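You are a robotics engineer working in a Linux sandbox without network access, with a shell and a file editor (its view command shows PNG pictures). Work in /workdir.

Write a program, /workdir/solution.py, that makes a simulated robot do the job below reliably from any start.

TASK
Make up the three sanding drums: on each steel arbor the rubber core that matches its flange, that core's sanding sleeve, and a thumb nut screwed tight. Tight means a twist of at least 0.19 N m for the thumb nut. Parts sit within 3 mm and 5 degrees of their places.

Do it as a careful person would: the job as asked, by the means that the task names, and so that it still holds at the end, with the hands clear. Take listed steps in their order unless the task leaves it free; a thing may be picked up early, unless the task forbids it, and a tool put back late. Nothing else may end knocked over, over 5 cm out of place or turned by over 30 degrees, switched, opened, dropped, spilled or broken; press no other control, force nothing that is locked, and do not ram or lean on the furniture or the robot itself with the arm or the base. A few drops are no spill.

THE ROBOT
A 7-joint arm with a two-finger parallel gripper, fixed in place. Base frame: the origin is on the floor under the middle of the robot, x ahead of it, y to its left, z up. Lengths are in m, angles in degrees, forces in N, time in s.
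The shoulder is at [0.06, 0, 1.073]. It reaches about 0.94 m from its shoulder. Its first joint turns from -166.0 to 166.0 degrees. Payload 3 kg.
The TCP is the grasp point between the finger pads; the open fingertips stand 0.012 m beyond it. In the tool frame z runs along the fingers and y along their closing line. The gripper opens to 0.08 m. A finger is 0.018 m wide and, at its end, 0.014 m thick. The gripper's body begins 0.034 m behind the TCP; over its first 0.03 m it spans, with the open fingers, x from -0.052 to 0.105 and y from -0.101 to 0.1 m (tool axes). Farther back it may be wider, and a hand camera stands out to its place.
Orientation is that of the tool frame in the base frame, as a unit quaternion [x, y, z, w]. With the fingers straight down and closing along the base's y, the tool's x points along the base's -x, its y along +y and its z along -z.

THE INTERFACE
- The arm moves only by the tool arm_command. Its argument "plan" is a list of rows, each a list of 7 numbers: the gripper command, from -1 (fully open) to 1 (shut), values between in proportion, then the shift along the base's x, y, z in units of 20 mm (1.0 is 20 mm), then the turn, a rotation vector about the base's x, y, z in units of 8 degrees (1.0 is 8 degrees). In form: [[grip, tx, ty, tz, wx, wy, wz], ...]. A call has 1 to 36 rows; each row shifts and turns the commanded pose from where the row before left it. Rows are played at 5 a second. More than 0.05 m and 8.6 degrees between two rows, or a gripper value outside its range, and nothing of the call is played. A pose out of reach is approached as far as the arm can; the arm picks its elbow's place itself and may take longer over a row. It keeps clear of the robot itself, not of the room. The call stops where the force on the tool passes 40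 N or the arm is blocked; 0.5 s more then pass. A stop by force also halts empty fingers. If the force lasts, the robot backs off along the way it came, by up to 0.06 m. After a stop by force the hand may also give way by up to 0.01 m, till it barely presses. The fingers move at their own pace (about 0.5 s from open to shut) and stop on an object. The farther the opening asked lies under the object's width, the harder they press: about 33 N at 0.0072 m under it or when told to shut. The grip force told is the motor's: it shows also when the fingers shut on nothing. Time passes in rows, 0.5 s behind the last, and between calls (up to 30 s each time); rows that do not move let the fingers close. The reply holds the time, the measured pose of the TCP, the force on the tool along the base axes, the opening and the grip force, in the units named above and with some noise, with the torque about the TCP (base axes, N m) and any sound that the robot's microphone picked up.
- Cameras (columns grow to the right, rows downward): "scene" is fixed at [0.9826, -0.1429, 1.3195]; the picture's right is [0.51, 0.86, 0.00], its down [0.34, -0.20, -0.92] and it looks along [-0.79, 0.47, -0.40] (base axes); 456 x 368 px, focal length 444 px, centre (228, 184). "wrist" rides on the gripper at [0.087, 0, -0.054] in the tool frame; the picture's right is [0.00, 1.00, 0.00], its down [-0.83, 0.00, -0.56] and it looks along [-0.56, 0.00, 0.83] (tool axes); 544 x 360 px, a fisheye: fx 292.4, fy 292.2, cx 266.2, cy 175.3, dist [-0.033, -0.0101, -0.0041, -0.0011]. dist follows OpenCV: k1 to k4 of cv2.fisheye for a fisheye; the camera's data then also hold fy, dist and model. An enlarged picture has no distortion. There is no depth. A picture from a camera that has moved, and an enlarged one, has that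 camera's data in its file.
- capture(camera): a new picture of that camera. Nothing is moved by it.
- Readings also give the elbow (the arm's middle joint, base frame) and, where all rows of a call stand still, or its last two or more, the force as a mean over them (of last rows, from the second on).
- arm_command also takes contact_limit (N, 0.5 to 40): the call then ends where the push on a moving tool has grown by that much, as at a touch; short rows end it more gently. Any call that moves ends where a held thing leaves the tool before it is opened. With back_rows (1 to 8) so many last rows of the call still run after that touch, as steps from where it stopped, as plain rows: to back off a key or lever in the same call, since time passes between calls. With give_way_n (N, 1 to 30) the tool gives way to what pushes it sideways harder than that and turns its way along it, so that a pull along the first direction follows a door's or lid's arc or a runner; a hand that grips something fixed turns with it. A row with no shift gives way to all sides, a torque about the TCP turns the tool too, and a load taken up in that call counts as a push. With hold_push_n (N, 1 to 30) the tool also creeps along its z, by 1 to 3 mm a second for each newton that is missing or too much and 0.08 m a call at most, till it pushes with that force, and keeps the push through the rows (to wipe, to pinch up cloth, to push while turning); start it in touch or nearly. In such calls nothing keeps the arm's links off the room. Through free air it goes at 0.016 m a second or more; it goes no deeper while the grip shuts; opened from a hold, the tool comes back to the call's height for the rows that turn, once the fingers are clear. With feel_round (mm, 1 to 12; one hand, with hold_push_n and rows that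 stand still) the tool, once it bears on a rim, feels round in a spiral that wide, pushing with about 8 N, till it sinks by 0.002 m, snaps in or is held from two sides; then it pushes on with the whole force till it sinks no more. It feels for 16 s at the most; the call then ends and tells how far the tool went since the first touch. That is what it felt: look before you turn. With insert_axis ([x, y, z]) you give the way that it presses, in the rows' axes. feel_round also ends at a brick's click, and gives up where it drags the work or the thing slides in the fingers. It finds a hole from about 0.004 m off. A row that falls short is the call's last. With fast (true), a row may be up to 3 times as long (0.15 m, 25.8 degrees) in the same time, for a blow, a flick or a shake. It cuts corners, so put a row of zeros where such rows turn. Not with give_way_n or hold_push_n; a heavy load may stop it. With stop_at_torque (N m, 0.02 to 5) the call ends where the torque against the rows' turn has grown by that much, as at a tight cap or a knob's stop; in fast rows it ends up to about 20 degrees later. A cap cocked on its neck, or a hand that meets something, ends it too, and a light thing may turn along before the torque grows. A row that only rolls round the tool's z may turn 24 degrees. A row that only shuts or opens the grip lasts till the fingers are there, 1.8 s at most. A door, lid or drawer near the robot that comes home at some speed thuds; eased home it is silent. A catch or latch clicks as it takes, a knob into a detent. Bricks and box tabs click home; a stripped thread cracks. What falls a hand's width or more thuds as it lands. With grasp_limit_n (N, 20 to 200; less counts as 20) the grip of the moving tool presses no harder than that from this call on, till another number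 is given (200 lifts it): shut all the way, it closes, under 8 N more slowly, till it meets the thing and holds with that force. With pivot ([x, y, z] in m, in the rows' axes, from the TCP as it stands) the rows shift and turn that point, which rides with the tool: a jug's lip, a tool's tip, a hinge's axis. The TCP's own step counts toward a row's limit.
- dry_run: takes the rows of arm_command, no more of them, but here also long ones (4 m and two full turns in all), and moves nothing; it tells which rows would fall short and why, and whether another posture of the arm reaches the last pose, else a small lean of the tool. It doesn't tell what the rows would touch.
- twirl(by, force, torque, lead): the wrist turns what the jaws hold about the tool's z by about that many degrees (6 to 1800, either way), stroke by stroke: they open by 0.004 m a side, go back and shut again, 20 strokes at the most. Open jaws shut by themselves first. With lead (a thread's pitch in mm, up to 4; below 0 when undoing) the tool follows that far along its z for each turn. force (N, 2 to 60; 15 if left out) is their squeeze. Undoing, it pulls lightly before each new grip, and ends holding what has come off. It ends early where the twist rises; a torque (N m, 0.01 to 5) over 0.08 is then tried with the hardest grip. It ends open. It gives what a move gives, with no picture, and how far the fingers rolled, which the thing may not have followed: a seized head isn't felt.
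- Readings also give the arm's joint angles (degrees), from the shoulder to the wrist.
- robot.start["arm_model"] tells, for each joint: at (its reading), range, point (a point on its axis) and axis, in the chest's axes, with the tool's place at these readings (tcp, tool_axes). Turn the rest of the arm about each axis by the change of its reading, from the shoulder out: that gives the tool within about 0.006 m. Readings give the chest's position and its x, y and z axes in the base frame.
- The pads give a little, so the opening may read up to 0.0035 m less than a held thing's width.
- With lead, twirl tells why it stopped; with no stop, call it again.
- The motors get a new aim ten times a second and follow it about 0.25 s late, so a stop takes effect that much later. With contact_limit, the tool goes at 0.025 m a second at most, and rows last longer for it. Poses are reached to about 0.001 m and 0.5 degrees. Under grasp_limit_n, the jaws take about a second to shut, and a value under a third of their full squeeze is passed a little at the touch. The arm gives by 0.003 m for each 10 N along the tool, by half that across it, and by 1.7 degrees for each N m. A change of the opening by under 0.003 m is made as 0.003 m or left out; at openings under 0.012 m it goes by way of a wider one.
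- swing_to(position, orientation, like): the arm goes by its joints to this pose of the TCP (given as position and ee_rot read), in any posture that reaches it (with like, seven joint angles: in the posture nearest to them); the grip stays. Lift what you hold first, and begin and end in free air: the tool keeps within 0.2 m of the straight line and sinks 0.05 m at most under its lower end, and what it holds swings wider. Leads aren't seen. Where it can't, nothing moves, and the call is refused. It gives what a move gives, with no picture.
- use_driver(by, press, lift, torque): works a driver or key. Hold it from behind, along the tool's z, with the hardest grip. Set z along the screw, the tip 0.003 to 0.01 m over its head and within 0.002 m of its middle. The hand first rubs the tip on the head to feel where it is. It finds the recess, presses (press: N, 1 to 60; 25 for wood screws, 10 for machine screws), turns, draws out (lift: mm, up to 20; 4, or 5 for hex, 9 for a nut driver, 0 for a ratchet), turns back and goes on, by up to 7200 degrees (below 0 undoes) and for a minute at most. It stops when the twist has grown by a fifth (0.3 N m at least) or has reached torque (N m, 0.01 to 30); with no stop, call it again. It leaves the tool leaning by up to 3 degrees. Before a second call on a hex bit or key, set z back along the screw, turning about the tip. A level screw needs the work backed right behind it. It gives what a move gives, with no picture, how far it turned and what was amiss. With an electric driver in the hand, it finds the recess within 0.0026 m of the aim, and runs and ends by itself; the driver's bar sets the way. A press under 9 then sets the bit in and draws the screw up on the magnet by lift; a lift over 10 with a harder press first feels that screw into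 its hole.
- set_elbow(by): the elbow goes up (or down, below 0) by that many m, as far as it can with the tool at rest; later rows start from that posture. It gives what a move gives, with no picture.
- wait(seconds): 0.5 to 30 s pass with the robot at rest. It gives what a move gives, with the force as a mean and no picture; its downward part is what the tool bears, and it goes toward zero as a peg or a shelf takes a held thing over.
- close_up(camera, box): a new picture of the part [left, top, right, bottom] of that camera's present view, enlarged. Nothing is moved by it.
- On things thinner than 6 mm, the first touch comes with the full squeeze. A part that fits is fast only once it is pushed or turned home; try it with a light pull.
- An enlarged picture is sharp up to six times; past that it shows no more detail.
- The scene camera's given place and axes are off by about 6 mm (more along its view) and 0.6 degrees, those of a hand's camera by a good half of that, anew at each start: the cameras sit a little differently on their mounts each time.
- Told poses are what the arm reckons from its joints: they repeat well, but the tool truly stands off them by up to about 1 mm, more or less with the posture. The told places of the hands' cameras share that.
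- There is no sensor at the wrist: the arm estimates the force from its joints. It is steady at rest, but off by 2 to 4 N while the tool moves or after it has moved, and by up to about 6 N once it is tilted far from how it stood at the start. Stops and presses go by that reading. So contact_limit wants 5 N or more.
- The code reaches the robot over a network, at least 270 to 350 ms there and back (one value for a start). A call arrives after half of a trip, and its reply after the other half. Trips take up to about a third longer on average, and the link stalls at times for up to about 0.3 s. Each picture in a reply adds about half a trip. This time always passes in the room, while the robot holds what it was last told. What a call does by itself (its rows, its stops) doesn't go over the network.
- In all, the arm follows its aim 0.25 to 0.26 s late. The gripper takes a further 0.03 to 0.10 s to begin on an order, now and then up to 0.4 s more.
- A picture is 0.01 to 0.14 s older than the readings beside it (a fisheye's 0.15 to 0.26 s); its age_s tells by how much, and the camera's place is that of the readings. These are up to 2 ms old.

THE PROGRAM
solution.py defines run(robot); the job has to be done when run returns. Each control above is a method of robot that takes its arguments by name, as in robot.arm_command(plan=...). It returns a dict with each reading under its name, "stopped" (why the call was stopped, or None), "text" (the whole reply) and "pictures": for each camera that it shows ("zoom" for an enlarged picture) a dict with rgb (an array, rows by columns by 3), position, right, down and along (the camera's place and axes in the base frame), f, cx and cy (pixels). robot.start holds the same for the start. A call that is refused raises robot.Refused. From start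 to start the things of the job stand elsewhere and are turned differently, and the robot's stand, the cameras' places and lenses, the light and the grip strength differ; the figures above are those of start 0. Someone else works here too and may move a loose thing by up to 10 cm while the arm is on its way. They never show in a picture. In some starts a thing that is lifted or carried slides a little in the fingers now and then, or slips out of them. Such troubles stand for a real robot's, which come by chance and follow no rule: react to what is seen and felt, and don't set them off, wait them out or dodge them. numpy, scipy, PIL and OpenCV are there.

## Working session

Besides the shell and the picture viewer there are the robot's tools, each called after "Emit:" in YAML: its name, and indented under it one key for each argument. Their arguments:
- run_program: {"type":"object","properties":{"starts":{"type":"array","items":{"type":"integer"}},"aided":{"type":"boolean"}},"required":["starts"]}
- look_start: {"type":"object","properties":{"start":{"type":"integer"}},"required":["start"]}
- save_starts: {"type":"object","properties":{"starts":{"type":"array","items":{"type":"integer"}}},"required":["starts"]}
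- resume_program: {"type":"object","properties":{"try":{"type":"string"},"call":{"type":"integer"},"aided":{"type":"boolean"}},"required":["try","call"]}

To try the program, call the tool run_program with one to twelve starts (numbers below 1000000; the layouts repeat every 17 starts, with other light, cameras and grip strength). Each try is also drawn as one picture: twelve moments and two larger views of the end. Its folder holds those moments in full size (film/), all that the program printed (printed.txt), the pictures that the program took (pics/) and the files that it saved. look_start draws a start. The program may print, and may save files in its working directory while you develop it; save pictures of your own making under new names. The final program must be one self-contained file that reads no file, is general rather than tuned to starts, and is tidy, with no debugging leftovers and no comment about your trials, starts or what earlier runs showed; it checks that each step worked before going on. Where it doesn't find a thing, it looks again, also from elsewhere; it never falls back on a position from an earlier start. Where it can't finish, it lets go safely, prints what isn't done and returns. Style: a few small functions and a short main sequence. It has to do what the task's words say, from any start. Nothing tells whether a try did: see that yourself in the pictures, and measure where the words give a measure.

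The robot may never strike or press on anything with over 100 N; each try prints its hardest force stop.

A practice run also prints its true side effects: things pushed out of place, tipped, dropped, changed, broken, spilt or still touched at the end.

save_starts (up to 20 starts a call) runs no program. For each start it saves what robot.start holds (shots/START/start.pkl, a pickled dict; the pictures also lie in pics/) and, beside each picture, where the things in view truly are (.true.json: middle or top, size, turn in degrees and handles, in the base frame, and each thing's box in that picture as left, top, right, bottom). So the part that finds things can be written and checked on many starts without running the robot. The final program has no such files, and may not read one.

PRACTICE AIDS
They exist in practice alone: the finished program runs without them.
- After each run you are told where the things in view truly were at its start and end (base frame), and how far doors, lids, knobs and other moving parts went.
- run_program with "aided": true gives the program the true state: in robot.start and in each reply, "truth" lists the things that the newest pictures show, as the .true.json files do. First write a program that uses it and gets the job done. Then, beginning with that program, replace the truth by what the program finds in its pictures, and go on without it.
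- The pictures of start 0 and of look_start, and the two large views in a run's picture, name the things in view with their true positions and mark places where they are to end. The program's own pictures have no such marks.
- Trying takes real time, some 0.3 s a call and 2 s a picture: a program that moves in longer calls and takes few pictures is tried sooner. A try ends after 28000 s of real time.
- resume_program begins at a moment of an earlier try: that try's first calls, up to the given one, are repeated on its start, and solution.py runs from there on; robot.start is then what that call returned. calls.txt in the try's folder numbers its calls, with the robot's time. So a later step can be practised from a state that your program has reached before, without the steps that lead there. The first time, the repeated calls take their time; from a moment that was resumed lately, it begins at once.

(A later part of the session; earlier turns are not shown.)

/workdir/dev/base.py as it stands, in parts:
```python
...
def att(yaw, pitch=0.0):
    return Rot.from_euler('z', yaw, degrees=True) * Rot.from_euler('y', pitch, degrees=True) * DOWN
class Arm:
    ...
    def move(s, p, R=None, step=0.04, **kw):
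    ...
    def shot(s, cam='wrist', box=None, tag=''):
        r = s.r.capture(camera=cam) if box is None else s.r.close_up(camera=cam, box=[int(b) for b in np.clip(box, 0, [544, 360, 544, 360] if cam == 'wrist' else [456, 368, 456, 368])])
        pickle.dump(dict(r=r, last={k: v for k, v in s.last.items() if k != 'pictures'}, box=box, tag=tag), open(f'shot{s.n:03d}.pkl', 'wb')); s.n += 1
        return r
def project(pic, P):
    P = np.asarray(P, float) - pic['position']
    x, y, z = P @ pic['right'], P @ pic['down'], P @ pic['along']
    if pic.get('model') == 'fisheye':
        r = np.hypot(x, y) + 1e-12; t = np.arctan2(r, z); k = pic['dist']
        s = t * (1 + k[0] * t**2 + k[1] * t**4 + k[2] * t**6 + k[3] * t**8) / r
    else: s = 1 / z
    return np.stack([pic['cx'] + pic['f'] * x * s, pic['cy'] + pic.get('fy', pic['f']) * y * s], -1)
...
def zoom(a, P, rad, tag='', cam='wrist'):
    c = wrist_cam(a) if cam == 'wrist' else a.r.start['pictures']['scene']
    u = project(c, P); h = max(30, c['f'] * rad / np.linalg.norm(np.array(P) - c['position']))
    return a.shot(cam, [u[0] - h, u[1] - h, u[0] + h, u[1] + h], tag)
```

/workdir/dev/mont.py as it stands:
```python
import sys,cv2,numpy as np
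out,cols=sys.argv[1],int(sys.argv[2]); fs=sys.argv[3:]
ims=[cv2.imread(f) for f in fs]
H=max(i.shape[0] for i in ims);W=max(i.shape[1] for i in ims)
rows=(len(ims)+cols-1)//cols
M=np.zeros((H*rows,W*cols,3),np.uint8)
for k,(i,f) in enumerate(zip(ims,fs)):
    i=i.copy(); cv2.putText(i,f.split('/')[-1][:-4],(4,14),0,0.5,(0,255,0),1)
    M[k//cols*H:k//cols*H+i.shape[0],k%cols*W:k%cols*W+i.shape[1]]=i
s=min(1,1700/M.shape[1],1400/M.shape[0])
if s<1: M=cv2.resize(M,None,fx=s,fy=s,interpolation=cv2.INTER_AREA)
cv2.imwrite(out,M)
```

View /tmp/m.png

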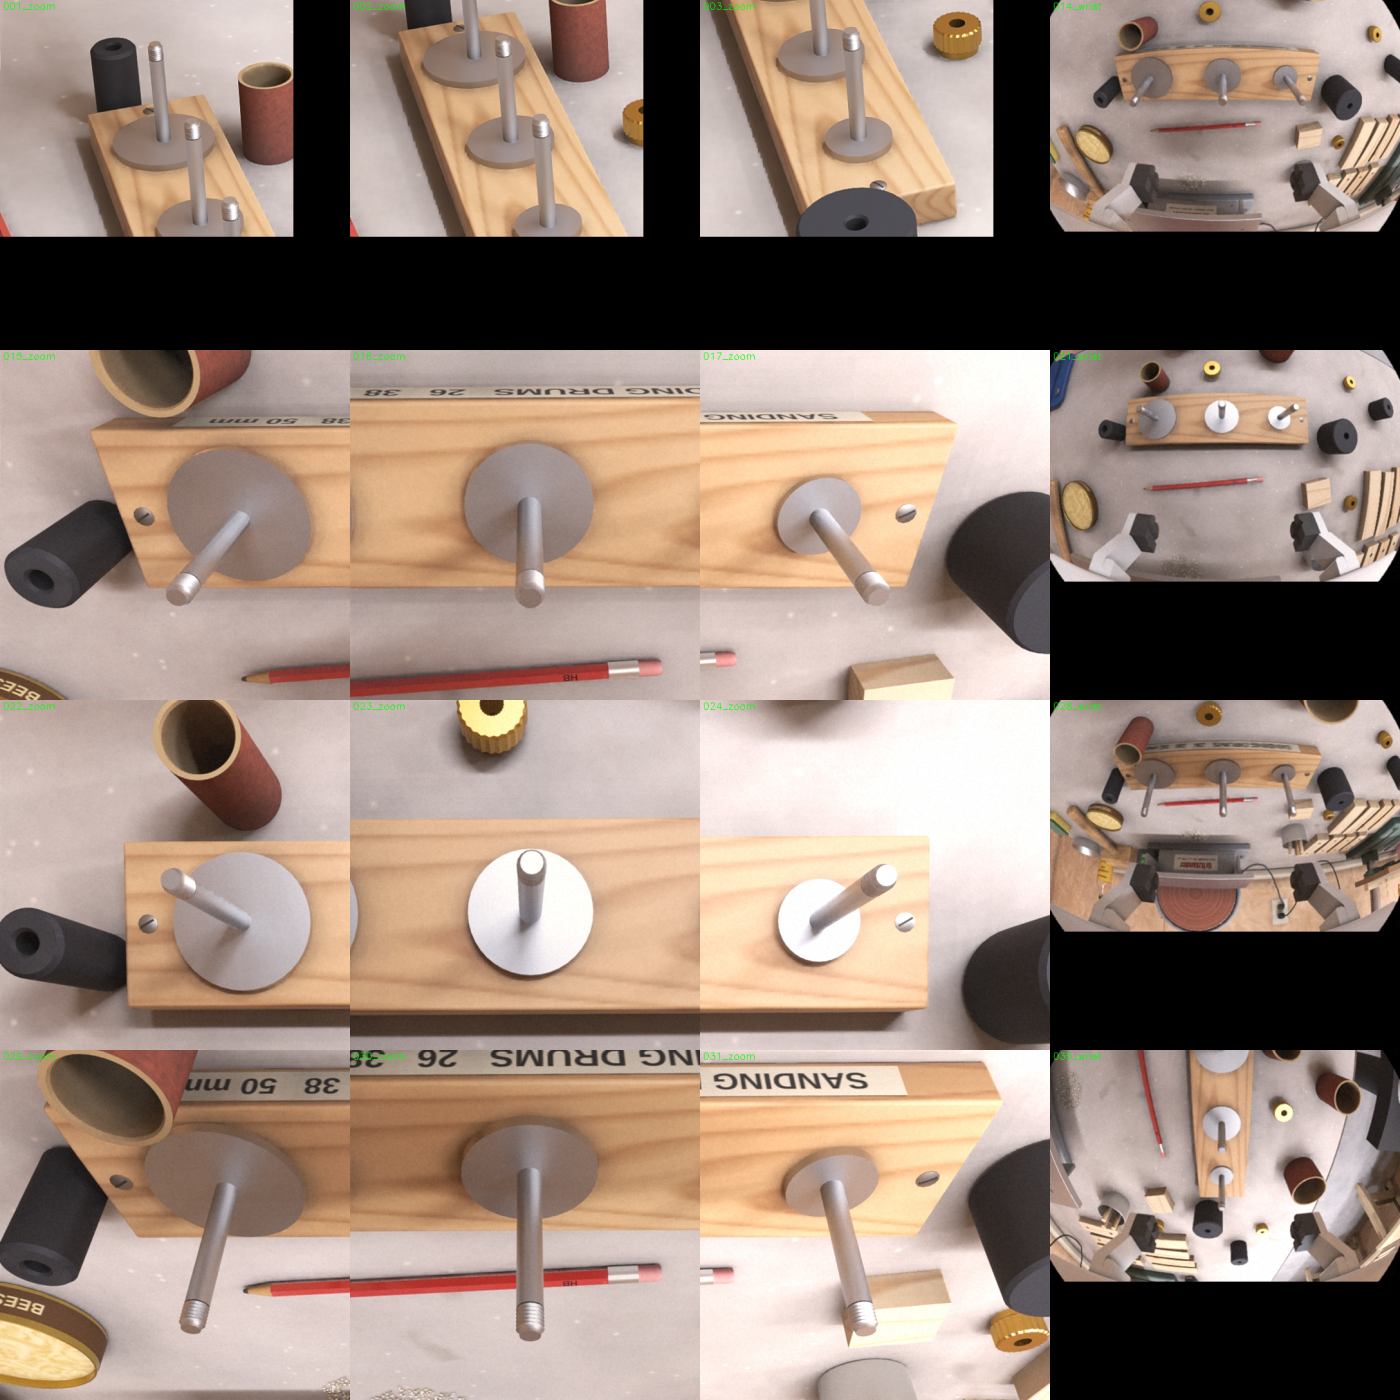

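View /tmp/m2.png

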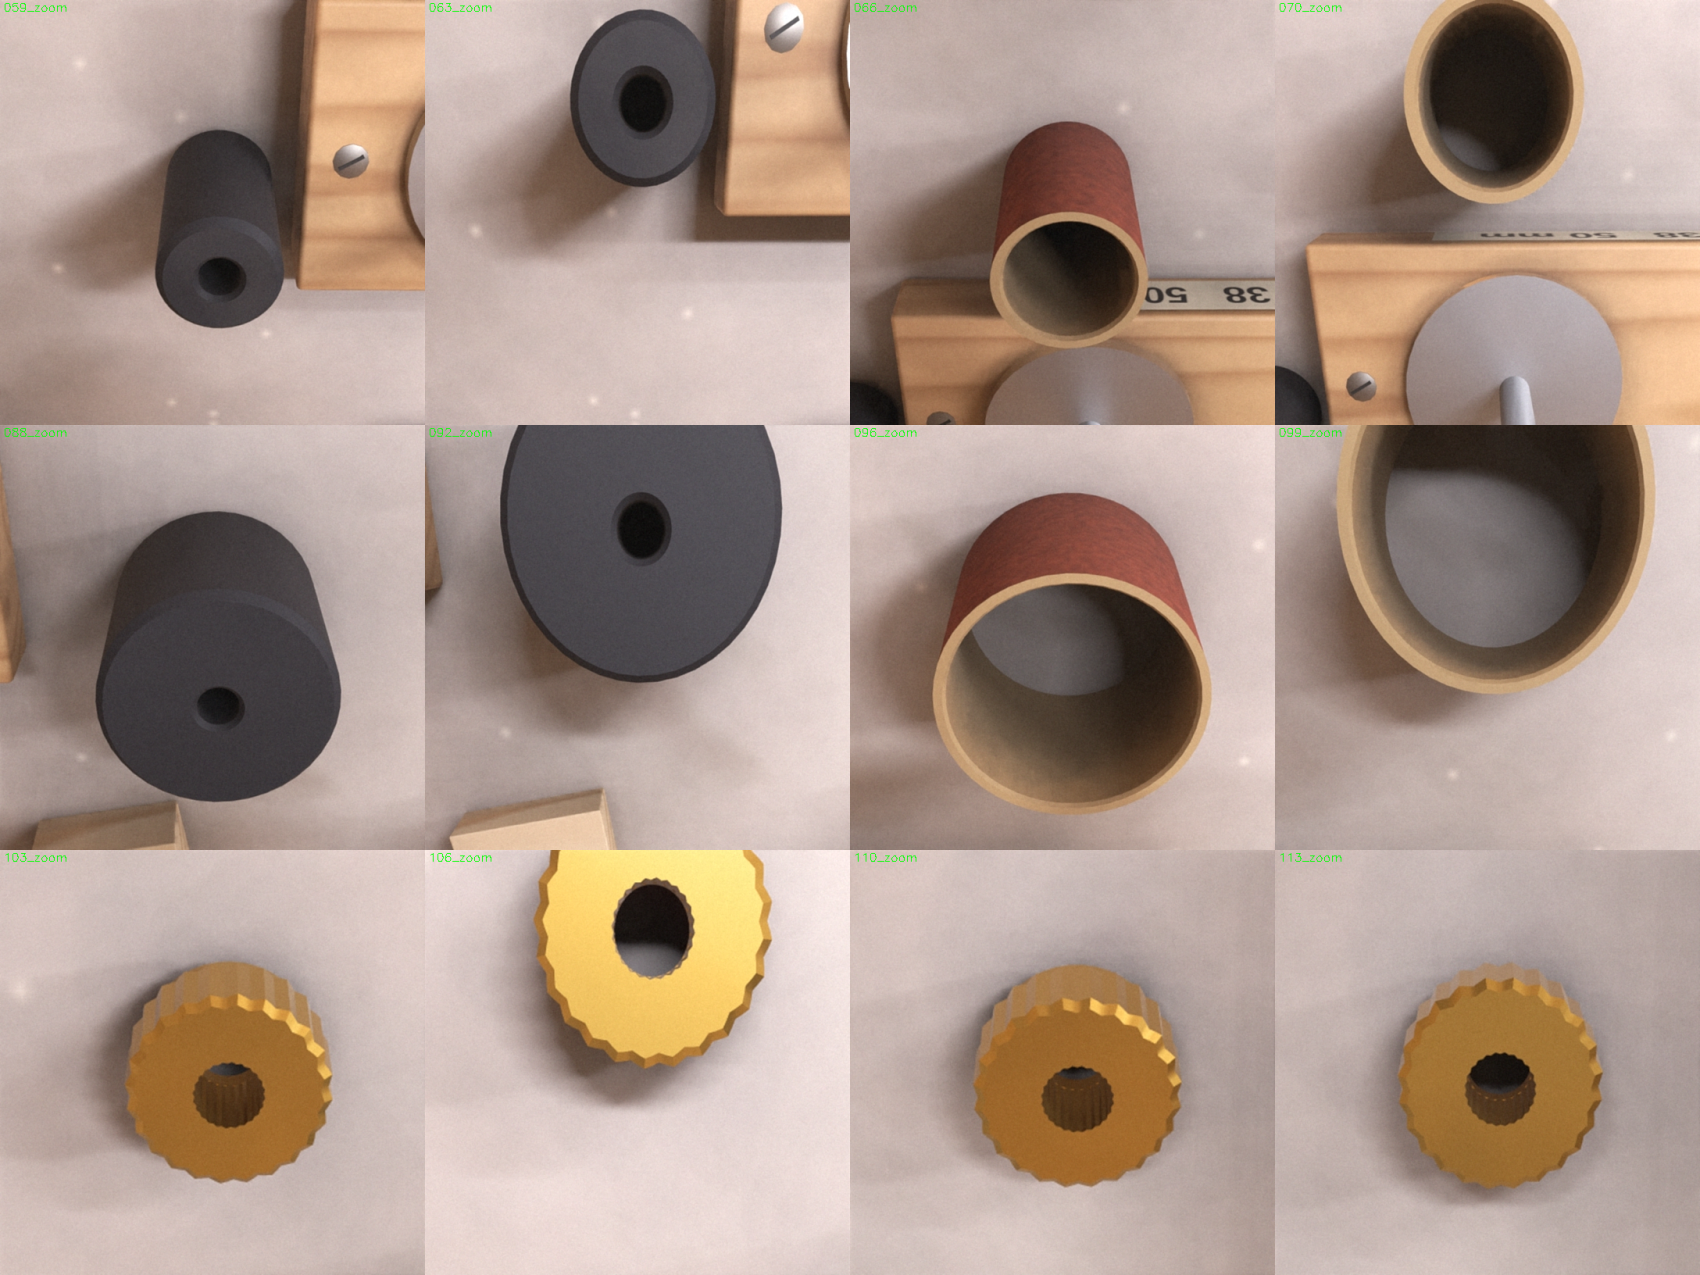

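```bash
cd /workdir; cat > dev/fit0.py <<'E'
import sys,glob; sys.path.insert(0,'dev')
from base import *
from scipy.optimize import least_squares
from scipy.ndimage import map_coordinates, gaussian_filter
np.set_printoptions(precision=2,suppress=True,linewidth=200)
S=[pickle.load(open(f,'rb')) for f in sorted(glob.glob('runs/005_start11/shot*.pkl'))]
for s in S:
    s['pic']=list(s['r']['pictures'].values())[0]
    if s['tag']=='rack' or 'nut' in s['tag']:
        R=Rot.from_quat(s['last']['ee_rot'])
        print(s['tag'],R.inv().apply(s['pic']['position']-s['last']['position'])*1000,R.inv().apply(s['pic']['along'])*100,s['last']['position'])
def corr(pic,c):
    A=np.array([pic['right'],pic['down'],pic['along']]); q=dict(pic)
    q['position']=pic['position']+c[:3]@A; q['right'],q['down'],q['along']=Rot.from_rotvec(c[3:]).as_matrix().T@A
    return q
# SIFT bundle: natural texture
V=[s for s in S if s['tag'].startswith('arbor')]
sift=cv2.SIFT_create(contrastThreshold=0.01)
# circles
def circ(c,r,a): return c+r*np.stack([np.cos(a),np.sin(a),0*a],-1)
x=np.r_[np.zeros(6),0.613,0.018,0.613,0.108,0.613,0.188,0.884,0.029,0.023,0.017]
ang=np.linspace(0,2*np.pi,120,endpoint=False)
def model(x,i,a,dr=0): return circ(np.r_[x[6+2*i:8+2*i],x[12]],x[13+i]+dr,a)
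for s in V:
    im=gaussian_filter(s['pic']['rgb'].astype(float),(1,1,0)); s['ch']=np.log((im[...,0]+10)/(im[...,2]+10))
for reach in (0.009,0.004,0.002,0.001,0.001):
    obs=[]
    for s in V:
        i=int(s['tag'][-1]); q=corr(s['pic'],x[:6]); d=np.linspace(-reach,reach,81)
        U=np.stack([project(q,model(x,i,ang,e)) for e in d],1)
        v=map_coordinates(s['ch'],[U[...,1]-.5,U[...,0]-.5],order=1,cval=np.nan)
        g=np.nan_to_num(np.gradient(v,axis=1)); k=g.argmax(1); ok=(g.max(1)/(d[1]-d[0])>150)&(k>0)&(k<80)
        c=np.r_[x[6+2*i:8+2*i],x[12]]; P=model(x,i,ang); far=((P-c)/x[13+i]*(q['position']-P)).sum(1)<0.005
        if reach<0.003: ok&=far
        u=U[np.arange(len(ang)),k]; t=project(q,model(x,i,ang+.01))-project(q,model(x,i,ang)); n=t[:,::-1]*[1,-1]; n/=np.linalg.norm(n,axis=1)[:,None]
        sc=np.abs(((U[:,-1]-U[:,0])*n).sum(1))/(2*reach)
        obs.append((s,i,ang[ok],u[ok],n[ok]/sc[ok,None]))
    def res(x,sep=False):
        r=[((project(corr(s['pic'],x[:6]),model(x,i,a))-u)*n).sum(1)*1000 for s,i,a,u,n in obs]
        return r if sep else np.concatenate(r)
    x=least_squares(res,x,loss='cauchy',f_scale=reach*200,x_scale=1e-3).x
    print(x[:3]*1000,np.degrees(x[3:6]),x[6:]*1000,np.median(abs(res(x))))
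print([ (len(r),round(float(np.median(abs(r))),2)) for r in res(x,True)])
np.save('/tmp/x.npy',x)
ims=[]
for s in V:
    i=int(s['tag'][-1]); q=corr(s['pic'],x[:6]); im=s['pic']['rgb'][...,::-1].copy()
    c=np.r_[x[6+2*i:8+2*i],x[12]]
    for P in [model(x,i,ang[::2])]+[circ(c+[0,0,h],0.004,ang[::5]) for h in (0,0.05,0.06)]:
        for u in project(q,P): cv2.circle(im,tuple(int(v) for v in u),1,(0,255,0),-1)
    ims.append(im)
cv2.imwrite('/tmp/m.png',np.vstack([np.hstack(ims[3:6]),np.hstack(ims[9:12])]))
E
python3 dev/fit0.py
```

```text
rack [ 86.39   1.34 -53.6 ] [-56.3   -0.08  82.64] [0.6125, 0.1084, 1.0328]
rack [ 85.32  -0.14 -53.66] [-56.22  -0.07  82.7 ] [0.6125, 0.1082, 1.0328]
rack [ 85.86  -0.28 -54.13] [-56.33  -0.19  82.62] [0.7098, 0.1083, 1.0318]
rack [ 85.6   -0.4  -53.07] [-56.26   0.1   82.68] [0.5446, 0.1084, 1.0277]
rack [ 87.17  -1.02 -53.87] [-56.23   0.1   82.69] [0.6129, 0.1085, 1.0329]
rack [ 87.04  -1.37 -53.17] [-56.22  -0.01  82.7 ] [0.6129, 0.22, 1.0496]
rack [ 87.8  -0.  -53.8] [-56.18   0.1   82.72] [0.6129, 0.1085, 1.032]
thumb nut [ 85.43  -0.13 -53.39] [-56.3   -0.19  82.65] [0.5327, 0.3365, 1.0005]
thumb nut [ 85.08  -0.26 -53.71] [-56.08  -0.07  82.79] [0.6201, 0.3359, 0.9996]
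thumb nut [ 85.41  -0.2  -53.43] [-56.19  -0.08  82.73] [0.744, 0.327, 1.0001]
thumb nut [ 85.31  -0.6  -53.53] [-56.28  -0.02  82.67] [0.784, 0.3266, 1.0003]
thumb nut [ 85.41  -0.2  -53.63] [-56.21  -0.04  82.71] [0.5388, 0.0943, 0.9997]
thumb nut [ 85.21  -0.4  -53.63] [-56.19  -0.04  82.73] [0.6239, 0.0941, 0.9998]
[-1.84 -0.88  3.61] [-0.32 -0.13  0.23] [614.86  19.85 615.12 107.24 615.31 183.69 883.62  27.58  21.68  15.56] 0.13728329291204724
[-1.95 -0.57  3.64] [-0.25 -0.09  0.12] [615.07  19.87 615.13 107.24 615.17 183.67 883.71  27.66  21.76  15.83] 0.09036607192035795
[-1.91 -0.7   4.26] [-0.24 -0.1   0.18] [614.92  20.08 615.07 107.26 615.22 183.49 883.55  27.63  21.73  15.8 ] 0.07531181963845787
[-1.91 -0.75  4.28] [-0.25 -0.1   0.16] [614.95  20.08 615.07 107.27 615.2  183.48 883.55  27.63  21.73  15.81] 0.07644132506733453
[-1.9  -0.73  4.23] [-0.25 -0.1   0.16] [614.94  20.06 615.07 107.27 615.21 183.5  883.54  27.64  21.73  15.81] 0.07516852520282849
[(61, 0.1), (64, 0.07), (120, 0.05), (64, 0.12), (63, 0.08), (56, 0.15), (67, 0.07), (82, 0.05), (58, 0.1), (38, 0.17), (55, 0.15), (28, 0.08), (91, 0.05), (64, 0.07), (55, 0.2), (62, 0.07), (68, 0.13), (120, 0.05), (63, 0.08), (64, 0.05), (56, 0.05)]
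```

View /tmp/m.png

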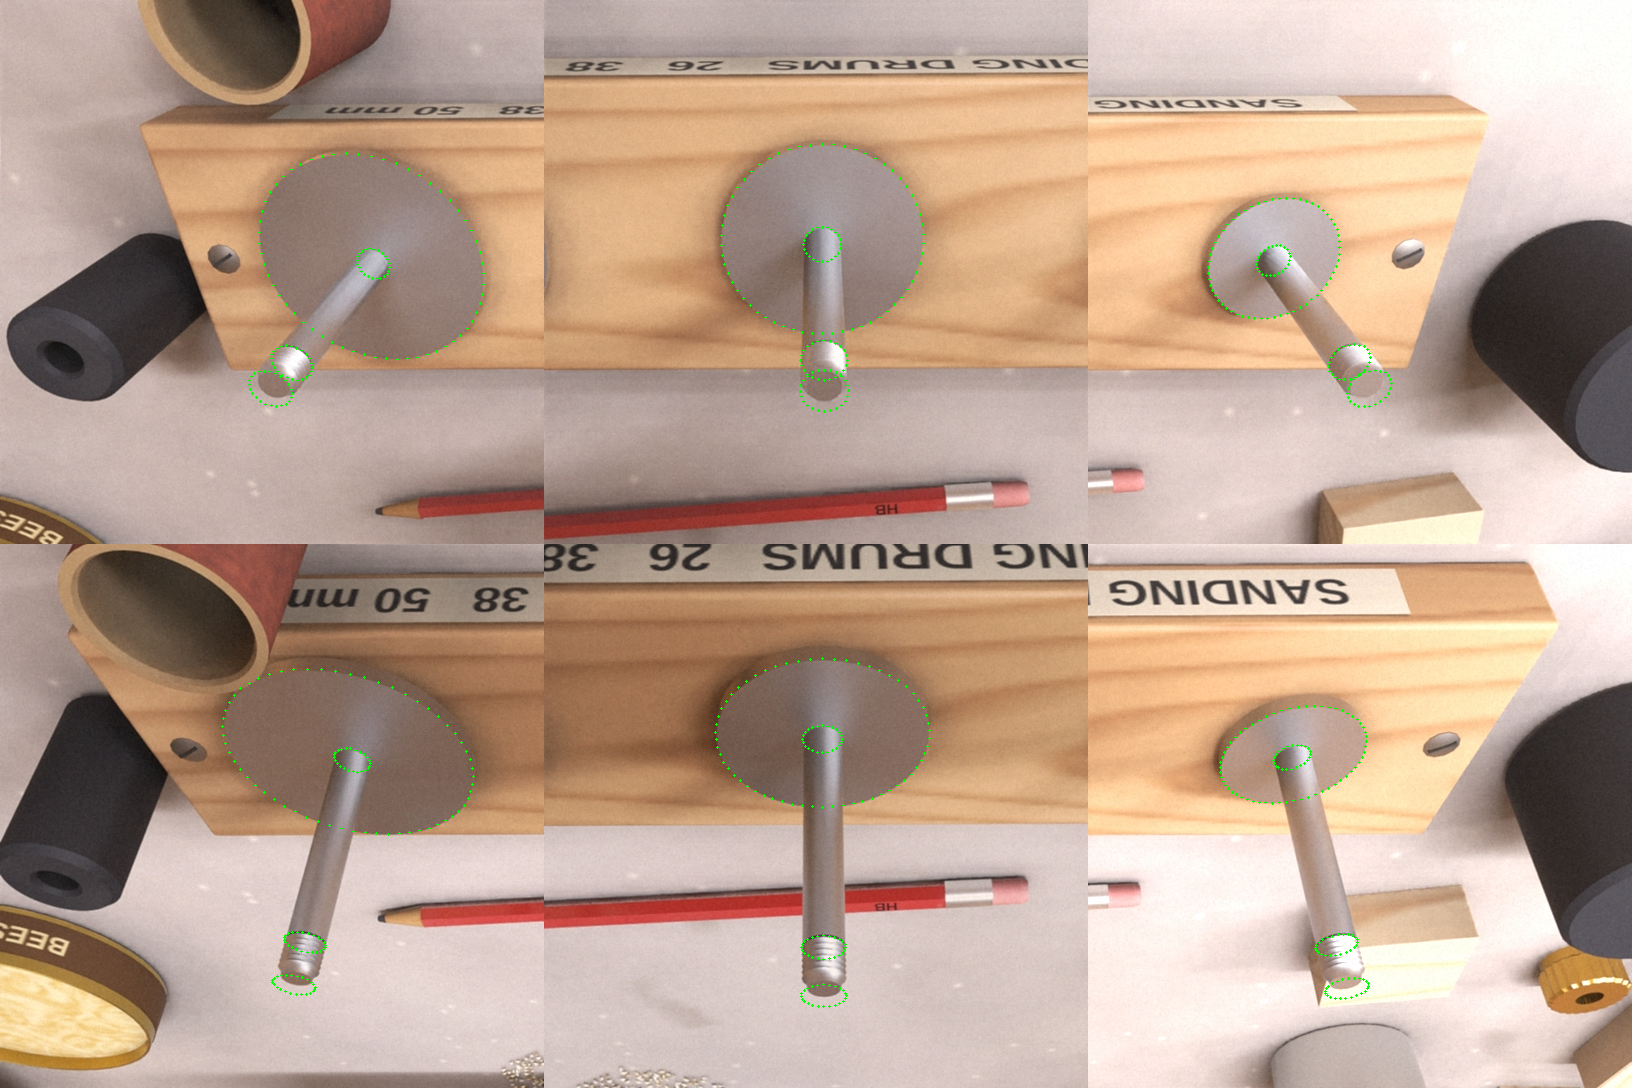

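```bash
cd /workdir; cat >> dev/fit0.py <<'E'
print('---- variants')
M=np.array([[0,1,0],[-0.827,0,-0.5622],[-0.5622,0,0.827]])
for s in S:
    if s['tag']=='rack' or 'nut' in s['tag'] or 'core' in s['tag']:
        p=s['pic'];A=np.array([p['right'],p['down'],p['along']]); Rm=A.T@M
        print(s['last']['joint angles'],(p['position']-s['last']['position']-Rm@[0.0866,0,-0.0538])*1000)
corr0=corr
for usetcp in (0,1):
  for freef in (0,1):
    def cam(s,x):
        p=dict(s['pic'])
        if usetcp:
            A=np.array([p['right'],p['down'],p['along']]); p['position']=s['last']['position']+A.T@M@[0.0866,0,-0.0538]
        p['f']*=1+freef*x[16]
        return corr0(p,x[:6])
    f=lambda x:np.concatenate([((project(cam(s,x),model(x,i,a))-u)*n).sum(1)*1000 for s,i,a,u,n in obs])
    r=least_squares(f,np.r_[x,0],loss='cauchy',f_scale=.2,x_scale=1e-3); y=r.x
    print(usetcp,freef,y[:3]*1000,np.degrees(y[3:6]),y[6:]*1000,np.median(abs(f(y))),r.cost)
for s in range(17):
    d=pickle.load(open(f'shots/{s}/start.pkl','rb')); p=d['pictures']['wrist'];A=np.array([p['right'],p['down'],p['along']]); Rm=A.T@M
    print(s,p['f'],p['cx'],p['cy'],(p['position']-d['position']-Rm@[0.0866,0,-0.0538])*1000,(Rot.from_matrix(Rm)*Rot.from_matrix(np.array(d['arm_model']['tool_axes']).T).inv()).as_rotvec(degrees=True))
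E
python3 dev/fit0.py | sed -n '/variants/,$p'
```

```text
---- variants
[0.5, 4.9, 10.8, 118.3, -1.1, 57.0, 101.6] [ 1.21 -0.25 -0.11]
[-2.2, 5.0, 13.6, 118.2, -1.4, 57.1, 12.3] [ 1.28 -0.17 -0.14]
[3.3, 55.9, 11.6, 36.5, -3.0, 120.1, 12.0] [ 0.92 -0.45 -0.06]
[-2.2, -14.2, 15.4, 149.7, -6.5, 19.8, 19.5] [ 1.22 -0.31 -0.19]
[8.7, 4.8, 2.4, 118.3, 0.1, 56.9, -79.0] [ 0.92 -0.57  0.08]
[24.7, 19.7, 7.3, 95.8, -30.9, 85.5, -49.7] [ 1.34 -0.73 -0.28]
[4.0, 4.9, 7.2, 118.5, -0.2, 56.6, -169.1] [ 1.23 -0.04 -0.04]
[-1.8, 8.0, -3.1, 119.3, 0.4, 52.7, -5.6] [ 1.24 -0.65  0.01]
[-1.8, 22.3, -2.8, 98.6, 1.2, 59.2, -5.0] [ 1.07 -0.4  -0.21]
[26.5, 22.7, 13.2, 98.8, -5.7, 59.1, 41.8] [ 1.07 -0.5   0.06]
[25.9, 36.7, 11.2, 76.3, -7.4, 67.9, 37.2] [ 0.88 -0.32 -0.1 ]
[17.9, 19.8, 8.6, 102.7, -3.3, 57.6, 27.9] [ 1.05 -0.17 -0.21]
[17.5, 35.0, 7.3, 78.8, -4.4, 66.5, 25.2] [ 1.26 -0.48 -0.32]
[22.2, 10.2, 13.7, 116.6, -2.9, 53.9, 37.1] [ 1.22 -0.34 -0.34]
[20.8, 22.1, 11.5, 99.6, -5.2, 58.5, 34.2] [ 1.43 -0.29 -0.22]
[20.0, 44.5, 9.0, 63.1, -6.5, 73.1, 28.3] [ 1.17 -0.26 -0.41]
[22.3, 65.6, 7.5, 25.1, -6.8, 89.5, 25.5] [ 1.33 -0.61 -0.22]
[10.4, -4.8, 0.8, 135.6, 0.1, 49.4, 11.0] [ 1.18 -0.22 -0.19]
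[9.4, 8.5, 0.1, 118.6, 0.0, 53.0, 9.4] [ 1.37 -0.43 -0.21]
0 0 [-1.9  -0.73  4.23] [-0.25 -0.1   0.16] [614.94  20.06 615.07 107.27 615.21 183.5  883.54  27.64  21.73  15.81   0.  ] 0.07516867819725222 7.581697350540511
0 1 [-1.88 -0.8   3.93] [-0.22 -0.11  0.18] [614.91  20.31 615.08 107.28 615.23 183.32 883.45  27.56  21.68  15.77   4.69] 0.07365464887900393 7.081350602489193
1 0 [-1.3  -0.16  2.13] [-0.19 -0.24  0.09] [613.87  19.46 613.96 107.55 614.   184.55 883.47  27.96  21.95  15.97   0.  ] 0.08829490030251555 9.676581803177344
1 1 [-1.26 -0.28  1.88] [-0.16 -0.25  0.08] [613.9   19.84 613.96 107.56 614.   184.28 883.35  27.85  21.87  15.91   5.91] 0.08091989131837271 8.963872367013435
0 292.4 266.2 175.3 [ 0.92 -0.98 -0.26] [-0.06 -0.03 -0.01]
1 292.4 266.2 175.3 [-1.4  -0.74 -0.16] [-0.04  0.07 -0.02]
2 292.4 266.2 175.3 [ 0.04 -0.62 -0.22] [-0.03 -0.05  0.08]
3 292.4 266.2 175.3 [ 0.69 -0.69 -0.21] [0.07 0.04 0.03]
4 292.4 266.2 175.3 [ 1.23 -0.07 -0.05] [-0.01 -0.04 -0.03]
5 292.4 266.2 175.3 [0.5  0.71 0.01] [ 0.02 -0.04 -0.07]
6 292.4 266.2 175.3 [ 0.32  0.96 -0.27] [-0.09 -0.02 -0.01]
7 292.4 266.2 175.3 [ 0.35 -1.22 -0.32] [ 0.1  -0.04 -0.09]
8 292.4 266.2 175.3 [-1.17  0.34 -0.05] [ 0.04 -0.03  0.03]
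9 292.4 266.2 175.3 [-0.63  0.   -0.25] [0.12 0.02 0.08]
10 292.4 266.2 175.3 [-0.85  0.11 -0.48] [-0.06  0.    0.1 ]
11 292.4 266.2 175.3 [ 1.3  -0.65 -0.09] [-0.05 -0.01 -0.04]
12 292.4 266.2 175.3 [ 1.15 -0.51 -0.13] [-0.01 -0.04 -0.03]
13 292.4 266.2 175.3 [ 0.79 -0.72 -0.13] [ 0.06 -0.02  0.07]
14 292.4 266.2 175.3 [ 0.95  0.14 -0.37] [-0.    0.05 -0.05]
15 292.4 266.2 175.3 [-0.35 -1.29  0.09] [ 0.03 -0.06 -0.1 ]
16 292.4 266.2 175.3 [ 0.19 -0.6  -0.06] [ 0.02 -0.07 -0.1 ]
```

```bash
cd /workdir; cat >> dev/base.py <<'E'
def brief(r):
    skip = ('ee_rot', 'joint angles', 'elbow', 'chest', 'joints allow')
    print('   ', ' | '.join(l for l in r['text'].split('\n') if not l.startswith(skip)), '| STOP', r['stopped'])
def jaws(a, w, n=1, **kw):
    a.grip = 1 - 2 * w / 0.08
    a.last = a.r.arm_command(plan=[[a.grip, 0, 0, 0, 0, 0, 0]] * n, **kw); brief(a.last)
E
cat dev/base.py > solution.py; cat >> solution.py <<'E'
def run(robot):
    a = Arm(robot)
    A = np.array([0.6139, 0.0195, 0.8835])
    R = att(0)
    a.shot(box=[110, 240, 190, 320]); a.shot(box=[360, 240, 440, 320])
    for P, h, below in [([0.637, 0.279], 0.05, 0.010), ([0.489, 0.195], 0.049, 0.010), ([0.533, 0.336], 0.016, 0.0)]:
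        g = h - below
        a.move([*P, 1.0], R); a.move([*P, 0.93], R); a.move([*P, 0.93], R); a.move([*P, 0.93], R)
        a.move([*P, 0.86 + g], R, step=0.01)
        a.shot(); 
        jaws(a, 0, grasp_limit_n=20)
        a.move([*P, 1.02], R)
        a.shot(); a.shot(box=[166, 160, 366, 360])
        a.move([*A[:2], 1.02], R)
        top = 0.058 if h != 0.049 else 0.05
        for i in range(2): a.move(A + [0, 0, top + g + 0.004], R, step=0.01)
        a.shot(box=[146, 100, 386, 360]); zoom(a, A + [0, 0, 0.06], 0.06, cam='scene')
        if h > 0.02:
            for d in (0.005, 0.02, top - 0.002, top + 0.003):
                brief(a.move(A + [0, 0, top + g - d], R, step=0.005, contact_limit=12))
                if a.last['stopped']: break
        else:
            brief(a.move(A + [0, 0, 0.05 + g], R, step=0.002, contact_limit=6))
            zoom(a, A + [0, 0, 0.06], 0.06, cam='scene')
            for i in range(3):
                a.last = robot.twirl(by=1800, force=15, torque=0.25, lead=1.25); brief(a.last)
                zoom(a, A + [0, 0, 0.06], 0.06, cam='scene')
                if a.last['stopped']: break
        jaws(a, 0.08)
        a.move([*A[:2], 1.02], R)
        zoom(a, A + [0, 0, 0.04], 0.05); zoom(a, A + [0, 0, 0.04], 0.06, cam='scene')
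E
```

```text
(no output)
```

Emit:
run_program:
  starts: [11]
  aided: true

```text
start 11: the program ran to its end; ended at 98 s after 71 calls; force stops 0; side effects: none; picture: runs/006_start11/film.png
truly, at the start (base frame, m): small drum core middle [0.627, -0.049, 0.885], turned 57.0 degrees; small sanding sleeve middle [0.553, 0.014, 0.884], turned 13.0 degrees; medium drum core middle [0.576, 0.405, 0.885], turned 168.0 degrees; medium sanding sleeve middle [0.471, 0.056, 0.884], turned 170.0 degrees; large drum core middle [0.637, 0.279, 0.885], turned 124.0 degrees; large sanding sleeve middle [0.489, 0.195, 0.884], turned -178.0 degrees; thumb nut middle [0.533, 0.336, 0.868], turned 26.0 degrees; thumb nut middle [0.744, 0.327, 0.868], turned -157.0 degrees; thumb nut middle [0.538, 0.094, 0.868], turned -65.0 degrees; pencil middle [0.705, 0.08, 0.864], turned -85.0 degrees; vice jaw middle [0.434, -0.3, 0.93], slid to 0.0 (shut 0.0, open 0.08); open wax tin middle [0.75, -0.15, 0.871], turned -90.0 degrees; pine offcut middle [0.72, 0.25, 0.87], turned -80.0 degrees; vice screw bar middle [0.359, -0.3, 0.906], turned to 0.0 degrees (shut 0.0, open 200.0); sanding disc middle [0.926, 0.04, 0.99], turned to 0.0 degrees (shut 0.0, open 360.0)
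truly, at the end (base frame, m): small drum core middle [0.627, -0.049, 0.885], turned 57.0 degrees; small sanding sleeve middle [0.553, 0.014, 0.884], turned 13.0 degrees; medium drum core middle [0.576, 0.405, 0.885], turned 168.0 degrees; medium sanding sleeve middle [0.471, 0.056, 0.884], turned 170.0 degrees; large drum core middle [0.613, 0.02, 0.909], turned 124.0 degrees; large sanding sleeve middle [0.614, 0.019, 0.908], turned -178.0 degrees; thumb nut middle [0.563, 0.22, 0.868], turned 8.0 degrees; thumb nut middle [0.744, 0.327, 0.868], turned -157.0 degrees; thumb nut middle [0.538, 0.094, 0.868], turned -65.0 degrees; pencil middle [0.705, 0.08, 0.864], turned -85.0 degrees; open wax tin middle [0.75, -0.15, 0.871], turned -90.0 degrees; pine offcut middle [0.72, 0.25, 0.87], turned -80.0 degrees; sander switch middle [0.895, -0.1, 0.915], turned to -10.0 degrees (shut -10.0, open 10.0); dowel pin middle [0.82, 0.256, 0.894], turned -90.0 degrees; dowel pin middle [0.808, 0.277, 0.894], turned -90.0 degrees; dowel tin middle [0.82, 0.27, 0.88], turned -90.0 degrees
truly, parts that move: vice jaw slides from 0 (shut) to 80 (open) mm: 0 at the start, 0 to 0 on the way, 0 at the end; vice screw bar turns from 0 (shut) to 200 (open) degrees: 0 at the start, 0 to 0 on the way, 0 at the end; sanding disc turns from 0 (shut) to 360 (open) degrees: 0 at the start, 0 to 0 on the way, 0 at the end; sander switch turns from -10 (shut) to 10 (open) degrees: -10 at the start, -10 to -10 on the way, -10 at the end
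.7 None F [0.3, -1.2, -0.7] w 0.0799 0.0 []
move [0.533 0.336 0.93 ] -> [0.533, 0.3357, 0.93] roterr [0.   0.   0.11] t 70.8 None F [0.3, -1.9, -0.7] w 0.0799 0.2 []
move [0.533 0.336 0.876] -> [0.5325, 0.3364, 0.8766] roterr [0.   0.   0.11] t 72.9 None F [-0.1, -1.3, 0.8] w 0.0799 0.1 []
    time: 76.8 | position: [0.5326, 0.3363, 0.8762] | contact_force: [-0.1, -1.1, 0.6] | mean force: [-0.14, -1.34, 0.55] | wrist_torque: [0.1, -0.04, 0.03] | grip_width: 0.0245 | finger_force: 18.5 | STOP None
move [0.533 0.336 1.02 ] -> [0.5327, 0.3357, 1.0198] roterr [ 0.   -0.11  0.11] t 78.4 None F [0.2, 0.1, -0.6] w 0.0245 18.3 []
move [0.6139 0.0195 1.02  ] -> [0.5746, 0.1748, 1.0203] roterr [-0.34 -0.23 -0.23] t 81.5 stopped in row 5: the held thing left the tool; the commanded pose is now the measured one F [0.0, -0.5, 1.9] w 0.0048 0.0 []
move [0.6139 0.0195 0.9615] -> [0.6139, 0.0205, 0.9609] roterr [-0.34 -0.23 -0.23] t 85.9 None F [-0.8, 0.3, 1.5] w 0.0 15.9 []
move [0.6139 0.0195 0.9615] -> [0.6145, 0.0194, 0.962] roterr [0.46 0.11 0.34] t 87.0 None F [-0.8, 0.4, 1.7] w 0.0 16.1 []
move [0.6139 0.0195 0.9495] -> [0.6133, 0.0185, 0.9553] roterr [ 0.    0.23 -0.23] t 90.2 stopped in row 7: the force on the tool changed by as much as was asked; the commanded pose now lies on the row's line, as far along as the tool got F [-1.2, -1.6, 0.7] w 0.0 15.9 []
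    time: 90.2 | position: [0.6133, 0.0185, 0.9553] | contact_force: [-1.2, -1.6, 0.7] | wrist_torque: [-0.01, -0.07, 0.11] | grip_width: 0.0 | finger_force: 15.9 | stopped in row 7: the force on the tool changed by as much as was asked; the commanded pose now lies on the row's line, as far along as the tool got | STOP stopped in row 7: the force on the tool changed by as much as was asked; the commanded pose now lies on the row's line, as far along as the tool got
    time: 93.1 | position: [0.6134, 0.0186, 0.9553] | contact_force: [-1.1, -1.7, 0.3] | mean force: [-0.96, -1.5, 0.26] | wrist_torque: [0.02, -0.09, 0.1] | grip_width: 0.0 | finger_force: 15.8 | fingers rolled: 0.0 | strokes: 0 | stopped: the jaws are shut, and hold nothing | STOP the jaws are shut, and hold nothing
    time: 95.2 | position: [0.6134, 0.0186, 0.9553] | contact_force: [-0.9, -1.5, 0.2] | mean force: [-0.94, -1.53, 0.25] | wrist_torque: [0.0, -0.07, 0.11] | grip_width: 0.0799 | finger_force: 0.1 | STOP None
move [0.6139 0.0195 1.02  ] -> [0.6137, 0.0199, 1.0195] roterr [0.   0.23 0.34] t 96.5 None F [-1.4, -1.0, -0.4] w 0.0799 0.1 []
```

```bash
cd /workdir; d=$(ls -d runs/* | tail -1); cat $d/printed.txt; python3 dev/mont.py /tmp/m.png 4 $(ls $d/pics/*.png | sed -n '3,18p');python3 dev/mont.py /tmp/m2.png 4 $(ls $d/pics/*.png | sed -n '19,34p')
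```

```text
move [0.637 0.279 1.   ] -> [0.6375, 0.2777, 1.0] roterr [0.   0.   0.11] t 4.3 None F [-1.0, -1.0, -0.2] w 0.0799 0.1 []
move [0.637 0.279 0.93 ] -> [0.6368, 0.2795, 0.9305] roterr [0. 0. 0.] t 5.7 None F [-0.2, -0.7, 0.2] w 0.0799 0.1 []
move [0.637 0.279 0.93 ] -> [0.6368, 0.2795, 0.9293] roterr [0.   0.   0.11] t 6.7 None F [0.3, -0.3, 1.4] w 0.0799 0.0 []
move [0.637 0.279 0.93 ] -> [0.6376, 0.2783, 0.9307] roterr [ 0.    0.   -0.46] t 7.8 None F [0.0, -0.5, 1.2] w 0.0799 0.1 []
move [0.637 0.279 0.9  ] -> [0.6373, 0.2793, 0.8997] roterr [0.   0.   0.11] t 9.6 None F [-0.6, -0.3, 0.0] w 0.0799 0.1 []
    time: 12.4 | position: [0.637, 0.2794, 0.8999] | contact_force: [-0.1, -0.5, 0.4] | mean force: [-0.47, -0.56, 0.34] | wrist_torque: [-0.03, 0.0, 0.01] | grip_width: 0.0483 | finger_force: 17.5 | STOP None
move [0.637 0.279 1.02 ] -> [0.6371, 0.2795, 1.0191] roterr [ 0.11 -0.11  0.11] t 14.1 None F [-1.3, -1.1, -1.5] w 0.0483 17.3 []
move [0.6139 0.0195 1.02  ] -> [0.6141, 0.0207, 1.0198] roterr [-0.11  0.11  0.  ] t 18.1 None F [0.2, -0.2, -0.3] w 0.0483 16.6 []
move [0.6139 0.0195 0.9855] -> [0.6138, 0.0197, 0.985] roterr [-0.11  0.11  0.  ] t 19.8 None F [-0.7, -0.5, -0.8] w 0.0483 16.8 []
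move [0.6139 0.0195 0.9855] -> [0.6146, 0.0187, 0.986] roterr [-0.23  0.11  0.  ] t 20.9 None F [-0.1, -0.4, -0.1] w 0.0483 17.3 []
move [0.6139 0.0195 0.9765] -> [0.6138, 0.0198, 0.9762] roterr [ 0.34 -0.11  0.  ] t 23.2 None F [-0.5, -1.0, -0.6] w 0.0483 16.7 []
    time: 23.2 | position: [0.6138, 0.0198, 0.9762] | contact_force: [-0.5, -1.0, -0.6] | wrist_torque: [0.06, -0.12, 0.1] | grip_width: 0.0483 | finger_force: 16.7 | STOP None
move [0.6139 0.0195 0.9615] -> [0.6139, 0.02, 0.9616] roterr [-0.11  0.    0.  ] t 24.7 None F [-0.8, -1.6, -1.5] w 0.0483 17.6 []
    time: 24.7 | position: [0.6139, 0.02, 0.9616] | contact_force: [-0.8, -1.6, -1.5] | wrist_torque: [0.07, -0.03, 0.08] | grip_width: 0.0483 | finger_force: 17.6 | STOP None
move [0.6139 0.0195 0.9255] -> [0.6142, 0.0194, 0.9256] roterr [-0.11  0.    0.  ] t 27.2 None F [1.1, 2.6, 2.3] w 0.0482 17.1 []
    time: 27.2 | position: [0.6142, 0.0194, 0.9256] | contact_force: [1.1, 2.6, 2.3] | wrist_torque: [-0.01, -0.09, -0.04] | grip_width: 0.0482 | finger_force: 17.1 | STOP None
move [0.6139 0.0195 0.9205] -> [0.614, 0.0194, 0.9241] roterr [0.   0.11 0.  ] t 28.4 None F [1.6, 1.5, 7.8] w 0.0483 16.8 []
    time: 28.4 | position: [0.614, 0.0194, 0.9241] | contact_force: [1.6, 1.5, 7.8] | wrist_torque: [-0.03, -0.03, 0.04] | grip_width: 0.0483 | finger_force: 16.8 | STOP None
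    time: 30.5 | position: [0.614, 0.0194, 0.9241] | contact_force: [0.0, -0.7, 1.9] | mean force: [0.02, -0.65, 2.07] | wrist_torque: [0.03, -0.09, 0.05] | grip_width: 0.0799 | finger_force: 0.1 | STOP None
move [0.6139 0.0195 1.02  ] -> [0.6131, 0.0186, 1.0164] roterr [-0.11  0.    0.  ] t 32.0 None F [-0.5, -0.8, -0.4] w 0.0799 0.0 []
move [0.489 0.195 1.   ] -> [0.4899, 0.194, 1.0009] roterr [ 0.34 -0.23  0.  ] t 35.9 None F [0.1, -0.4, 0.4] w 0.0799 0.0 []
move [0.489 0.195 0.93 ] -> [0.4883, 0.1956, 0.93] roterr [-0.11  0.    0.  ] t 37.1 None F [-1.0, -0.9, 0.7] w 0.0799 0.1 []
move [0.489 0.195 0.93 ] -> [0.4891, 0.1942, 0.9297] roterr [-0.11  0.    0.  ] t 38.2 None F [-1.1, -0.2, 0.1] w 0.0799 0.0 []
move [0.489 0.195 0.93 ] -> [0.4894, 0.1952, 0.9298] roterr [-0.11  0.    0.  ] t 39.3 None F [-1.1, -0.8, 0.3] w 0.0799 0.1 []
move [0.489 0.195 0.899] -> [0.4887, 0.1949, 0.8992] roterr [-0.11  0.    0.  ] t 41.0 None F [-1.3, -0.3, 0.5] w 0.0799 0.0 []
    time: 43.7 | position: [0.4892, 0.1952, 0.8995] | contact_force: [-1.5, -0.9, 3.1] | mean force: [-1.16, -0.51, 1.35] | wrist_torque: [0.01, -0.13, 0.06] | grip_width: 0.0545 | finger_force: 17.6 | STOP None
move [0.489 0.195 1.02 ] -> [0.4874, 0.1946, 1.0196] roterr [0.23 0.11 0.  ] t 45.4 None F [-0.9, -0.3, -0.9] w 0.0545 18.0 []
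move [0.6139 0.0195 1.02  ] -> [0.615, 0.0195, 1.0199] roterr [0. 0. 0.] t 49.5 None F [-0.9, -0.4, 0.9] w 0.0545 17.9 []
move [0.6139 0.0195 0.9765] -> [0.6134, 0.0202, 0.976] roterr [0.   0.11 0.  ] t 51.3 None F [-0.9, -1.0, 0.9] w 0.0545 18.0 []
move [0.6139 0.0195 0.9765] -> [0.6145, 0.0194, 0.9767] roterr [0. 0. 0.] t 52.4 None F [-0.8, -1.3, 0.8] w 0.0545 17.4 []
move [0.6139 0.0195 0.9675] -> [0.6138, 0.0195, 0.9675] roterr [0. 0. 0.] t 54.8 None F [-0.7, -0.7, 0.8] w 0.0545 17.6 []
    time: 54.8 | position: [0.6138, 0.0195, 0.9675] | contact_force: [-0.7, -0.7, 0.8] | wrist_torque: [0.08, -0.08, -0.09] | grip_width: 0.0545 | finger_force: 17.6 | STOP None
move [0.6139 0.0195 0.9525] -> [0.6139, 0.0193, 0.9521] roterr [0. 0. 0.] t 56.4 None F [-0.3, 0.2, 1.0] w 0.0545 17.8 []
    time: 56.4 | position: [0.6139, 0.0193, 0.9521] | contact_force: [-0.3, 0.2, 1.0] | wrist_torque: [-0.05, -0.13, 0.03] | grip_width: 0.0545 | finger_force: 17.8 | STOP None
move [0.6139 0.0195 0.9245] -> [0.6132, 0.0192, 0.9249] roterr [0. 0. 0.] t 59.2 None F [1.2, 0.9, -0.1] w 0.0553 20.5 []
    time: 59.2 | position: [0.6132, 0.0192, 0.9249] | contact_force: [1.2, 0.9, -0.1] | wrist_torque: [-0.05, 0.07, 0.01] | grip_width: 0.0553 | finger_force: 20.5 | STOP None
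move [0.6139 0.0195 0.9195] -> [0.6138, 0.0191, 0.9234] roterr [0.11 0.11 0.  ] t 60.5 None F [-1.7, -0.8, 7.8] w 0.0553 20.2 []
    time: 60.5 | position: [0.6138, 0.0191, 0.9234] | contact_force: [-1.7, -0.8, 7.8] | wrist_torque: [-0.02, 0.06, 0.05] | grip_width: 0.0553 | finger_force: 20.2 | STOP None
    time: 62.2 | position: [0.6137, 0.019, 0.9233] | contact_force: [-0.8, -0.5, 0.5] | mean force: [-0.65, -0.46, 0.55] | wrist_torque: [-0.01, -0.05, 0.09] | grip_width: 0.0799 | finger_force: 0.0 | STOP None
move [0.6139 0.0195 1.02  ] -> [0.6136, 0.0199, 1.0166] roterr [0.   0.11 0.  ] t 63.6 None F [-0.9, -1.8, 0.0] w 0.0799 0.1 []
move [0.533 0.336 1.   ] -> [0.5331, 0.3366, 1.0002] roterr [0.23 0.   0.11] t 67.3 None F [-0.1, -1.3, 0.8] w 0.0799 0.0 []
move [0.533 0.336 0.93 ] -> [0.5334, 0.3358, 0.9298] roterr [-0.34  0.11  0.11] t 68.6 None F [-0.4, -0.6, -1.4] w 0.0799 0.0 []
move [0.533 0.336 0.93 ] -> [0.533, 0.3358, 0.9301] roterr [ 0.    0.   -0.46] t 69.7 None F [0.3, -1.2, -0.7] w 0.0799 0.0 []
move [0.533 0.336 0.93 ] -> [0.533, 0.3357, 0.93] roterr [0.   0.   0.11] t 70.8 None F [0.3, -1.9, -0.7] w 0.0799 0.2 []
move [0.533 0.336 0.876] -> [0.5325, 0.3364, 0.8766] roterr [0.   0.   0.11] t 72.9 None F [-0.1, -1.3, 0.8] w 0.0799 0.1 []
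    time: 76.8 | position: [0.5326, 0.3363, 0.8762] | contact_force: [-0.1, -1.1, 0.6] | mean force: [-0.14, -1.34, 0.55] | wrist_torque: [0.1, -0.04, 0.03] | grip_width: 0.0245 | finger_force: 18.5 | STOP None
move [0.533 0.336 1.02 ] -> [0.5327, 0.3357, 1.0198] roterr [ 0.   -0.11  0.11] t 78.4 None F [0.2, 0.1, -0.6] w 0.0245 18.3 []
move [0.6139 0.0195 1.02  ] -> [0.5746, 0.1748, 1.0203] roterr [-0.34 -0.23 -0.23] t 81.5 stopped in row 5: the held thing left the tool; the commanded pose is now the measured one F [0.0, -0.5, 1.9] w 0.0048 0.0 []
move [0.6139 0.0195 0.9615] -> [0.6139, 0.0205, 0.9609] roterr [-0.34 -0.23 -0.23] t 85.9 None F [-0.8, 0.3, 1.5] w 0.0 15.9 []
move [0.6139 0.0195 0.9615] -> [0.6145, 0.0194, 0.962] roterr [0.46 0.11 0.34] t 87.0 None F [-0.8, 0.4, 1.7] w 0.0 16.1 []
move [0.6139 0.0195 0.9495] -> [0.6133, 0.0185, 0.9553] roterr [ 0.    0.23 -0.23] t 90.2 stopped in row 7: the force on the tool changed by as much as was asked; the commanded pose now lies on the row's line, as far along as the tool got F [-1.2, -1.6, 0.7] w 0.0 15.9 []
    time: 90.2 | position: [0.6133, 0.0185, 0.9553] | contact_force: [-1.2, -1.6, 0.7] | wrist_torque: [-0.01, -0.07, 0.11] | grip_width: 0.0 | finger_force: 15.9 | stopped in row 7: the force on the tool changed by as much as was asked; the commanded pose now lies on the row's line, as far along as the tool got | STOP stopped in row 7: the force on the tool changed by as much as was asked; the commanded pose now lies on the row's line, as far along as the tool got
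    time: 93.1 | position: [0.6134, 0.0186, 0.9553] | contact_force: [-1.1, -1.7, 0.3] | mean force: [-0.96, -1.5, 0.26] | wrist_torque: [0.02, -0.09, 0.1] | grip_width: 0.0 | finger_force: 15.8 | fingers rolled: 0.0 | strokes: 0 | stopped: the jaws are shut, and hold nothing | STOP the jaws are shut, and hold nothing
    time: 95.2 | position: [0.6134, 0.0186, 0.9553] | contact_force: [-0.9, -1.5, 0.2] | mean force: [-0.94, -1.53, 0.25] | wrist_torque: [0.0, -0.07, 0.11] | grip_width: 0.0799 | finger_force: 0.1 | STOP None
move [0.6139 0.0195 1.02  ] -> [0.6137, 0.0199, 1.0195] roterr [0.   0.23 0.34] t 96.5 None F [-1.4, -1.0, -0.4] w 0.0799 0.1 []
```

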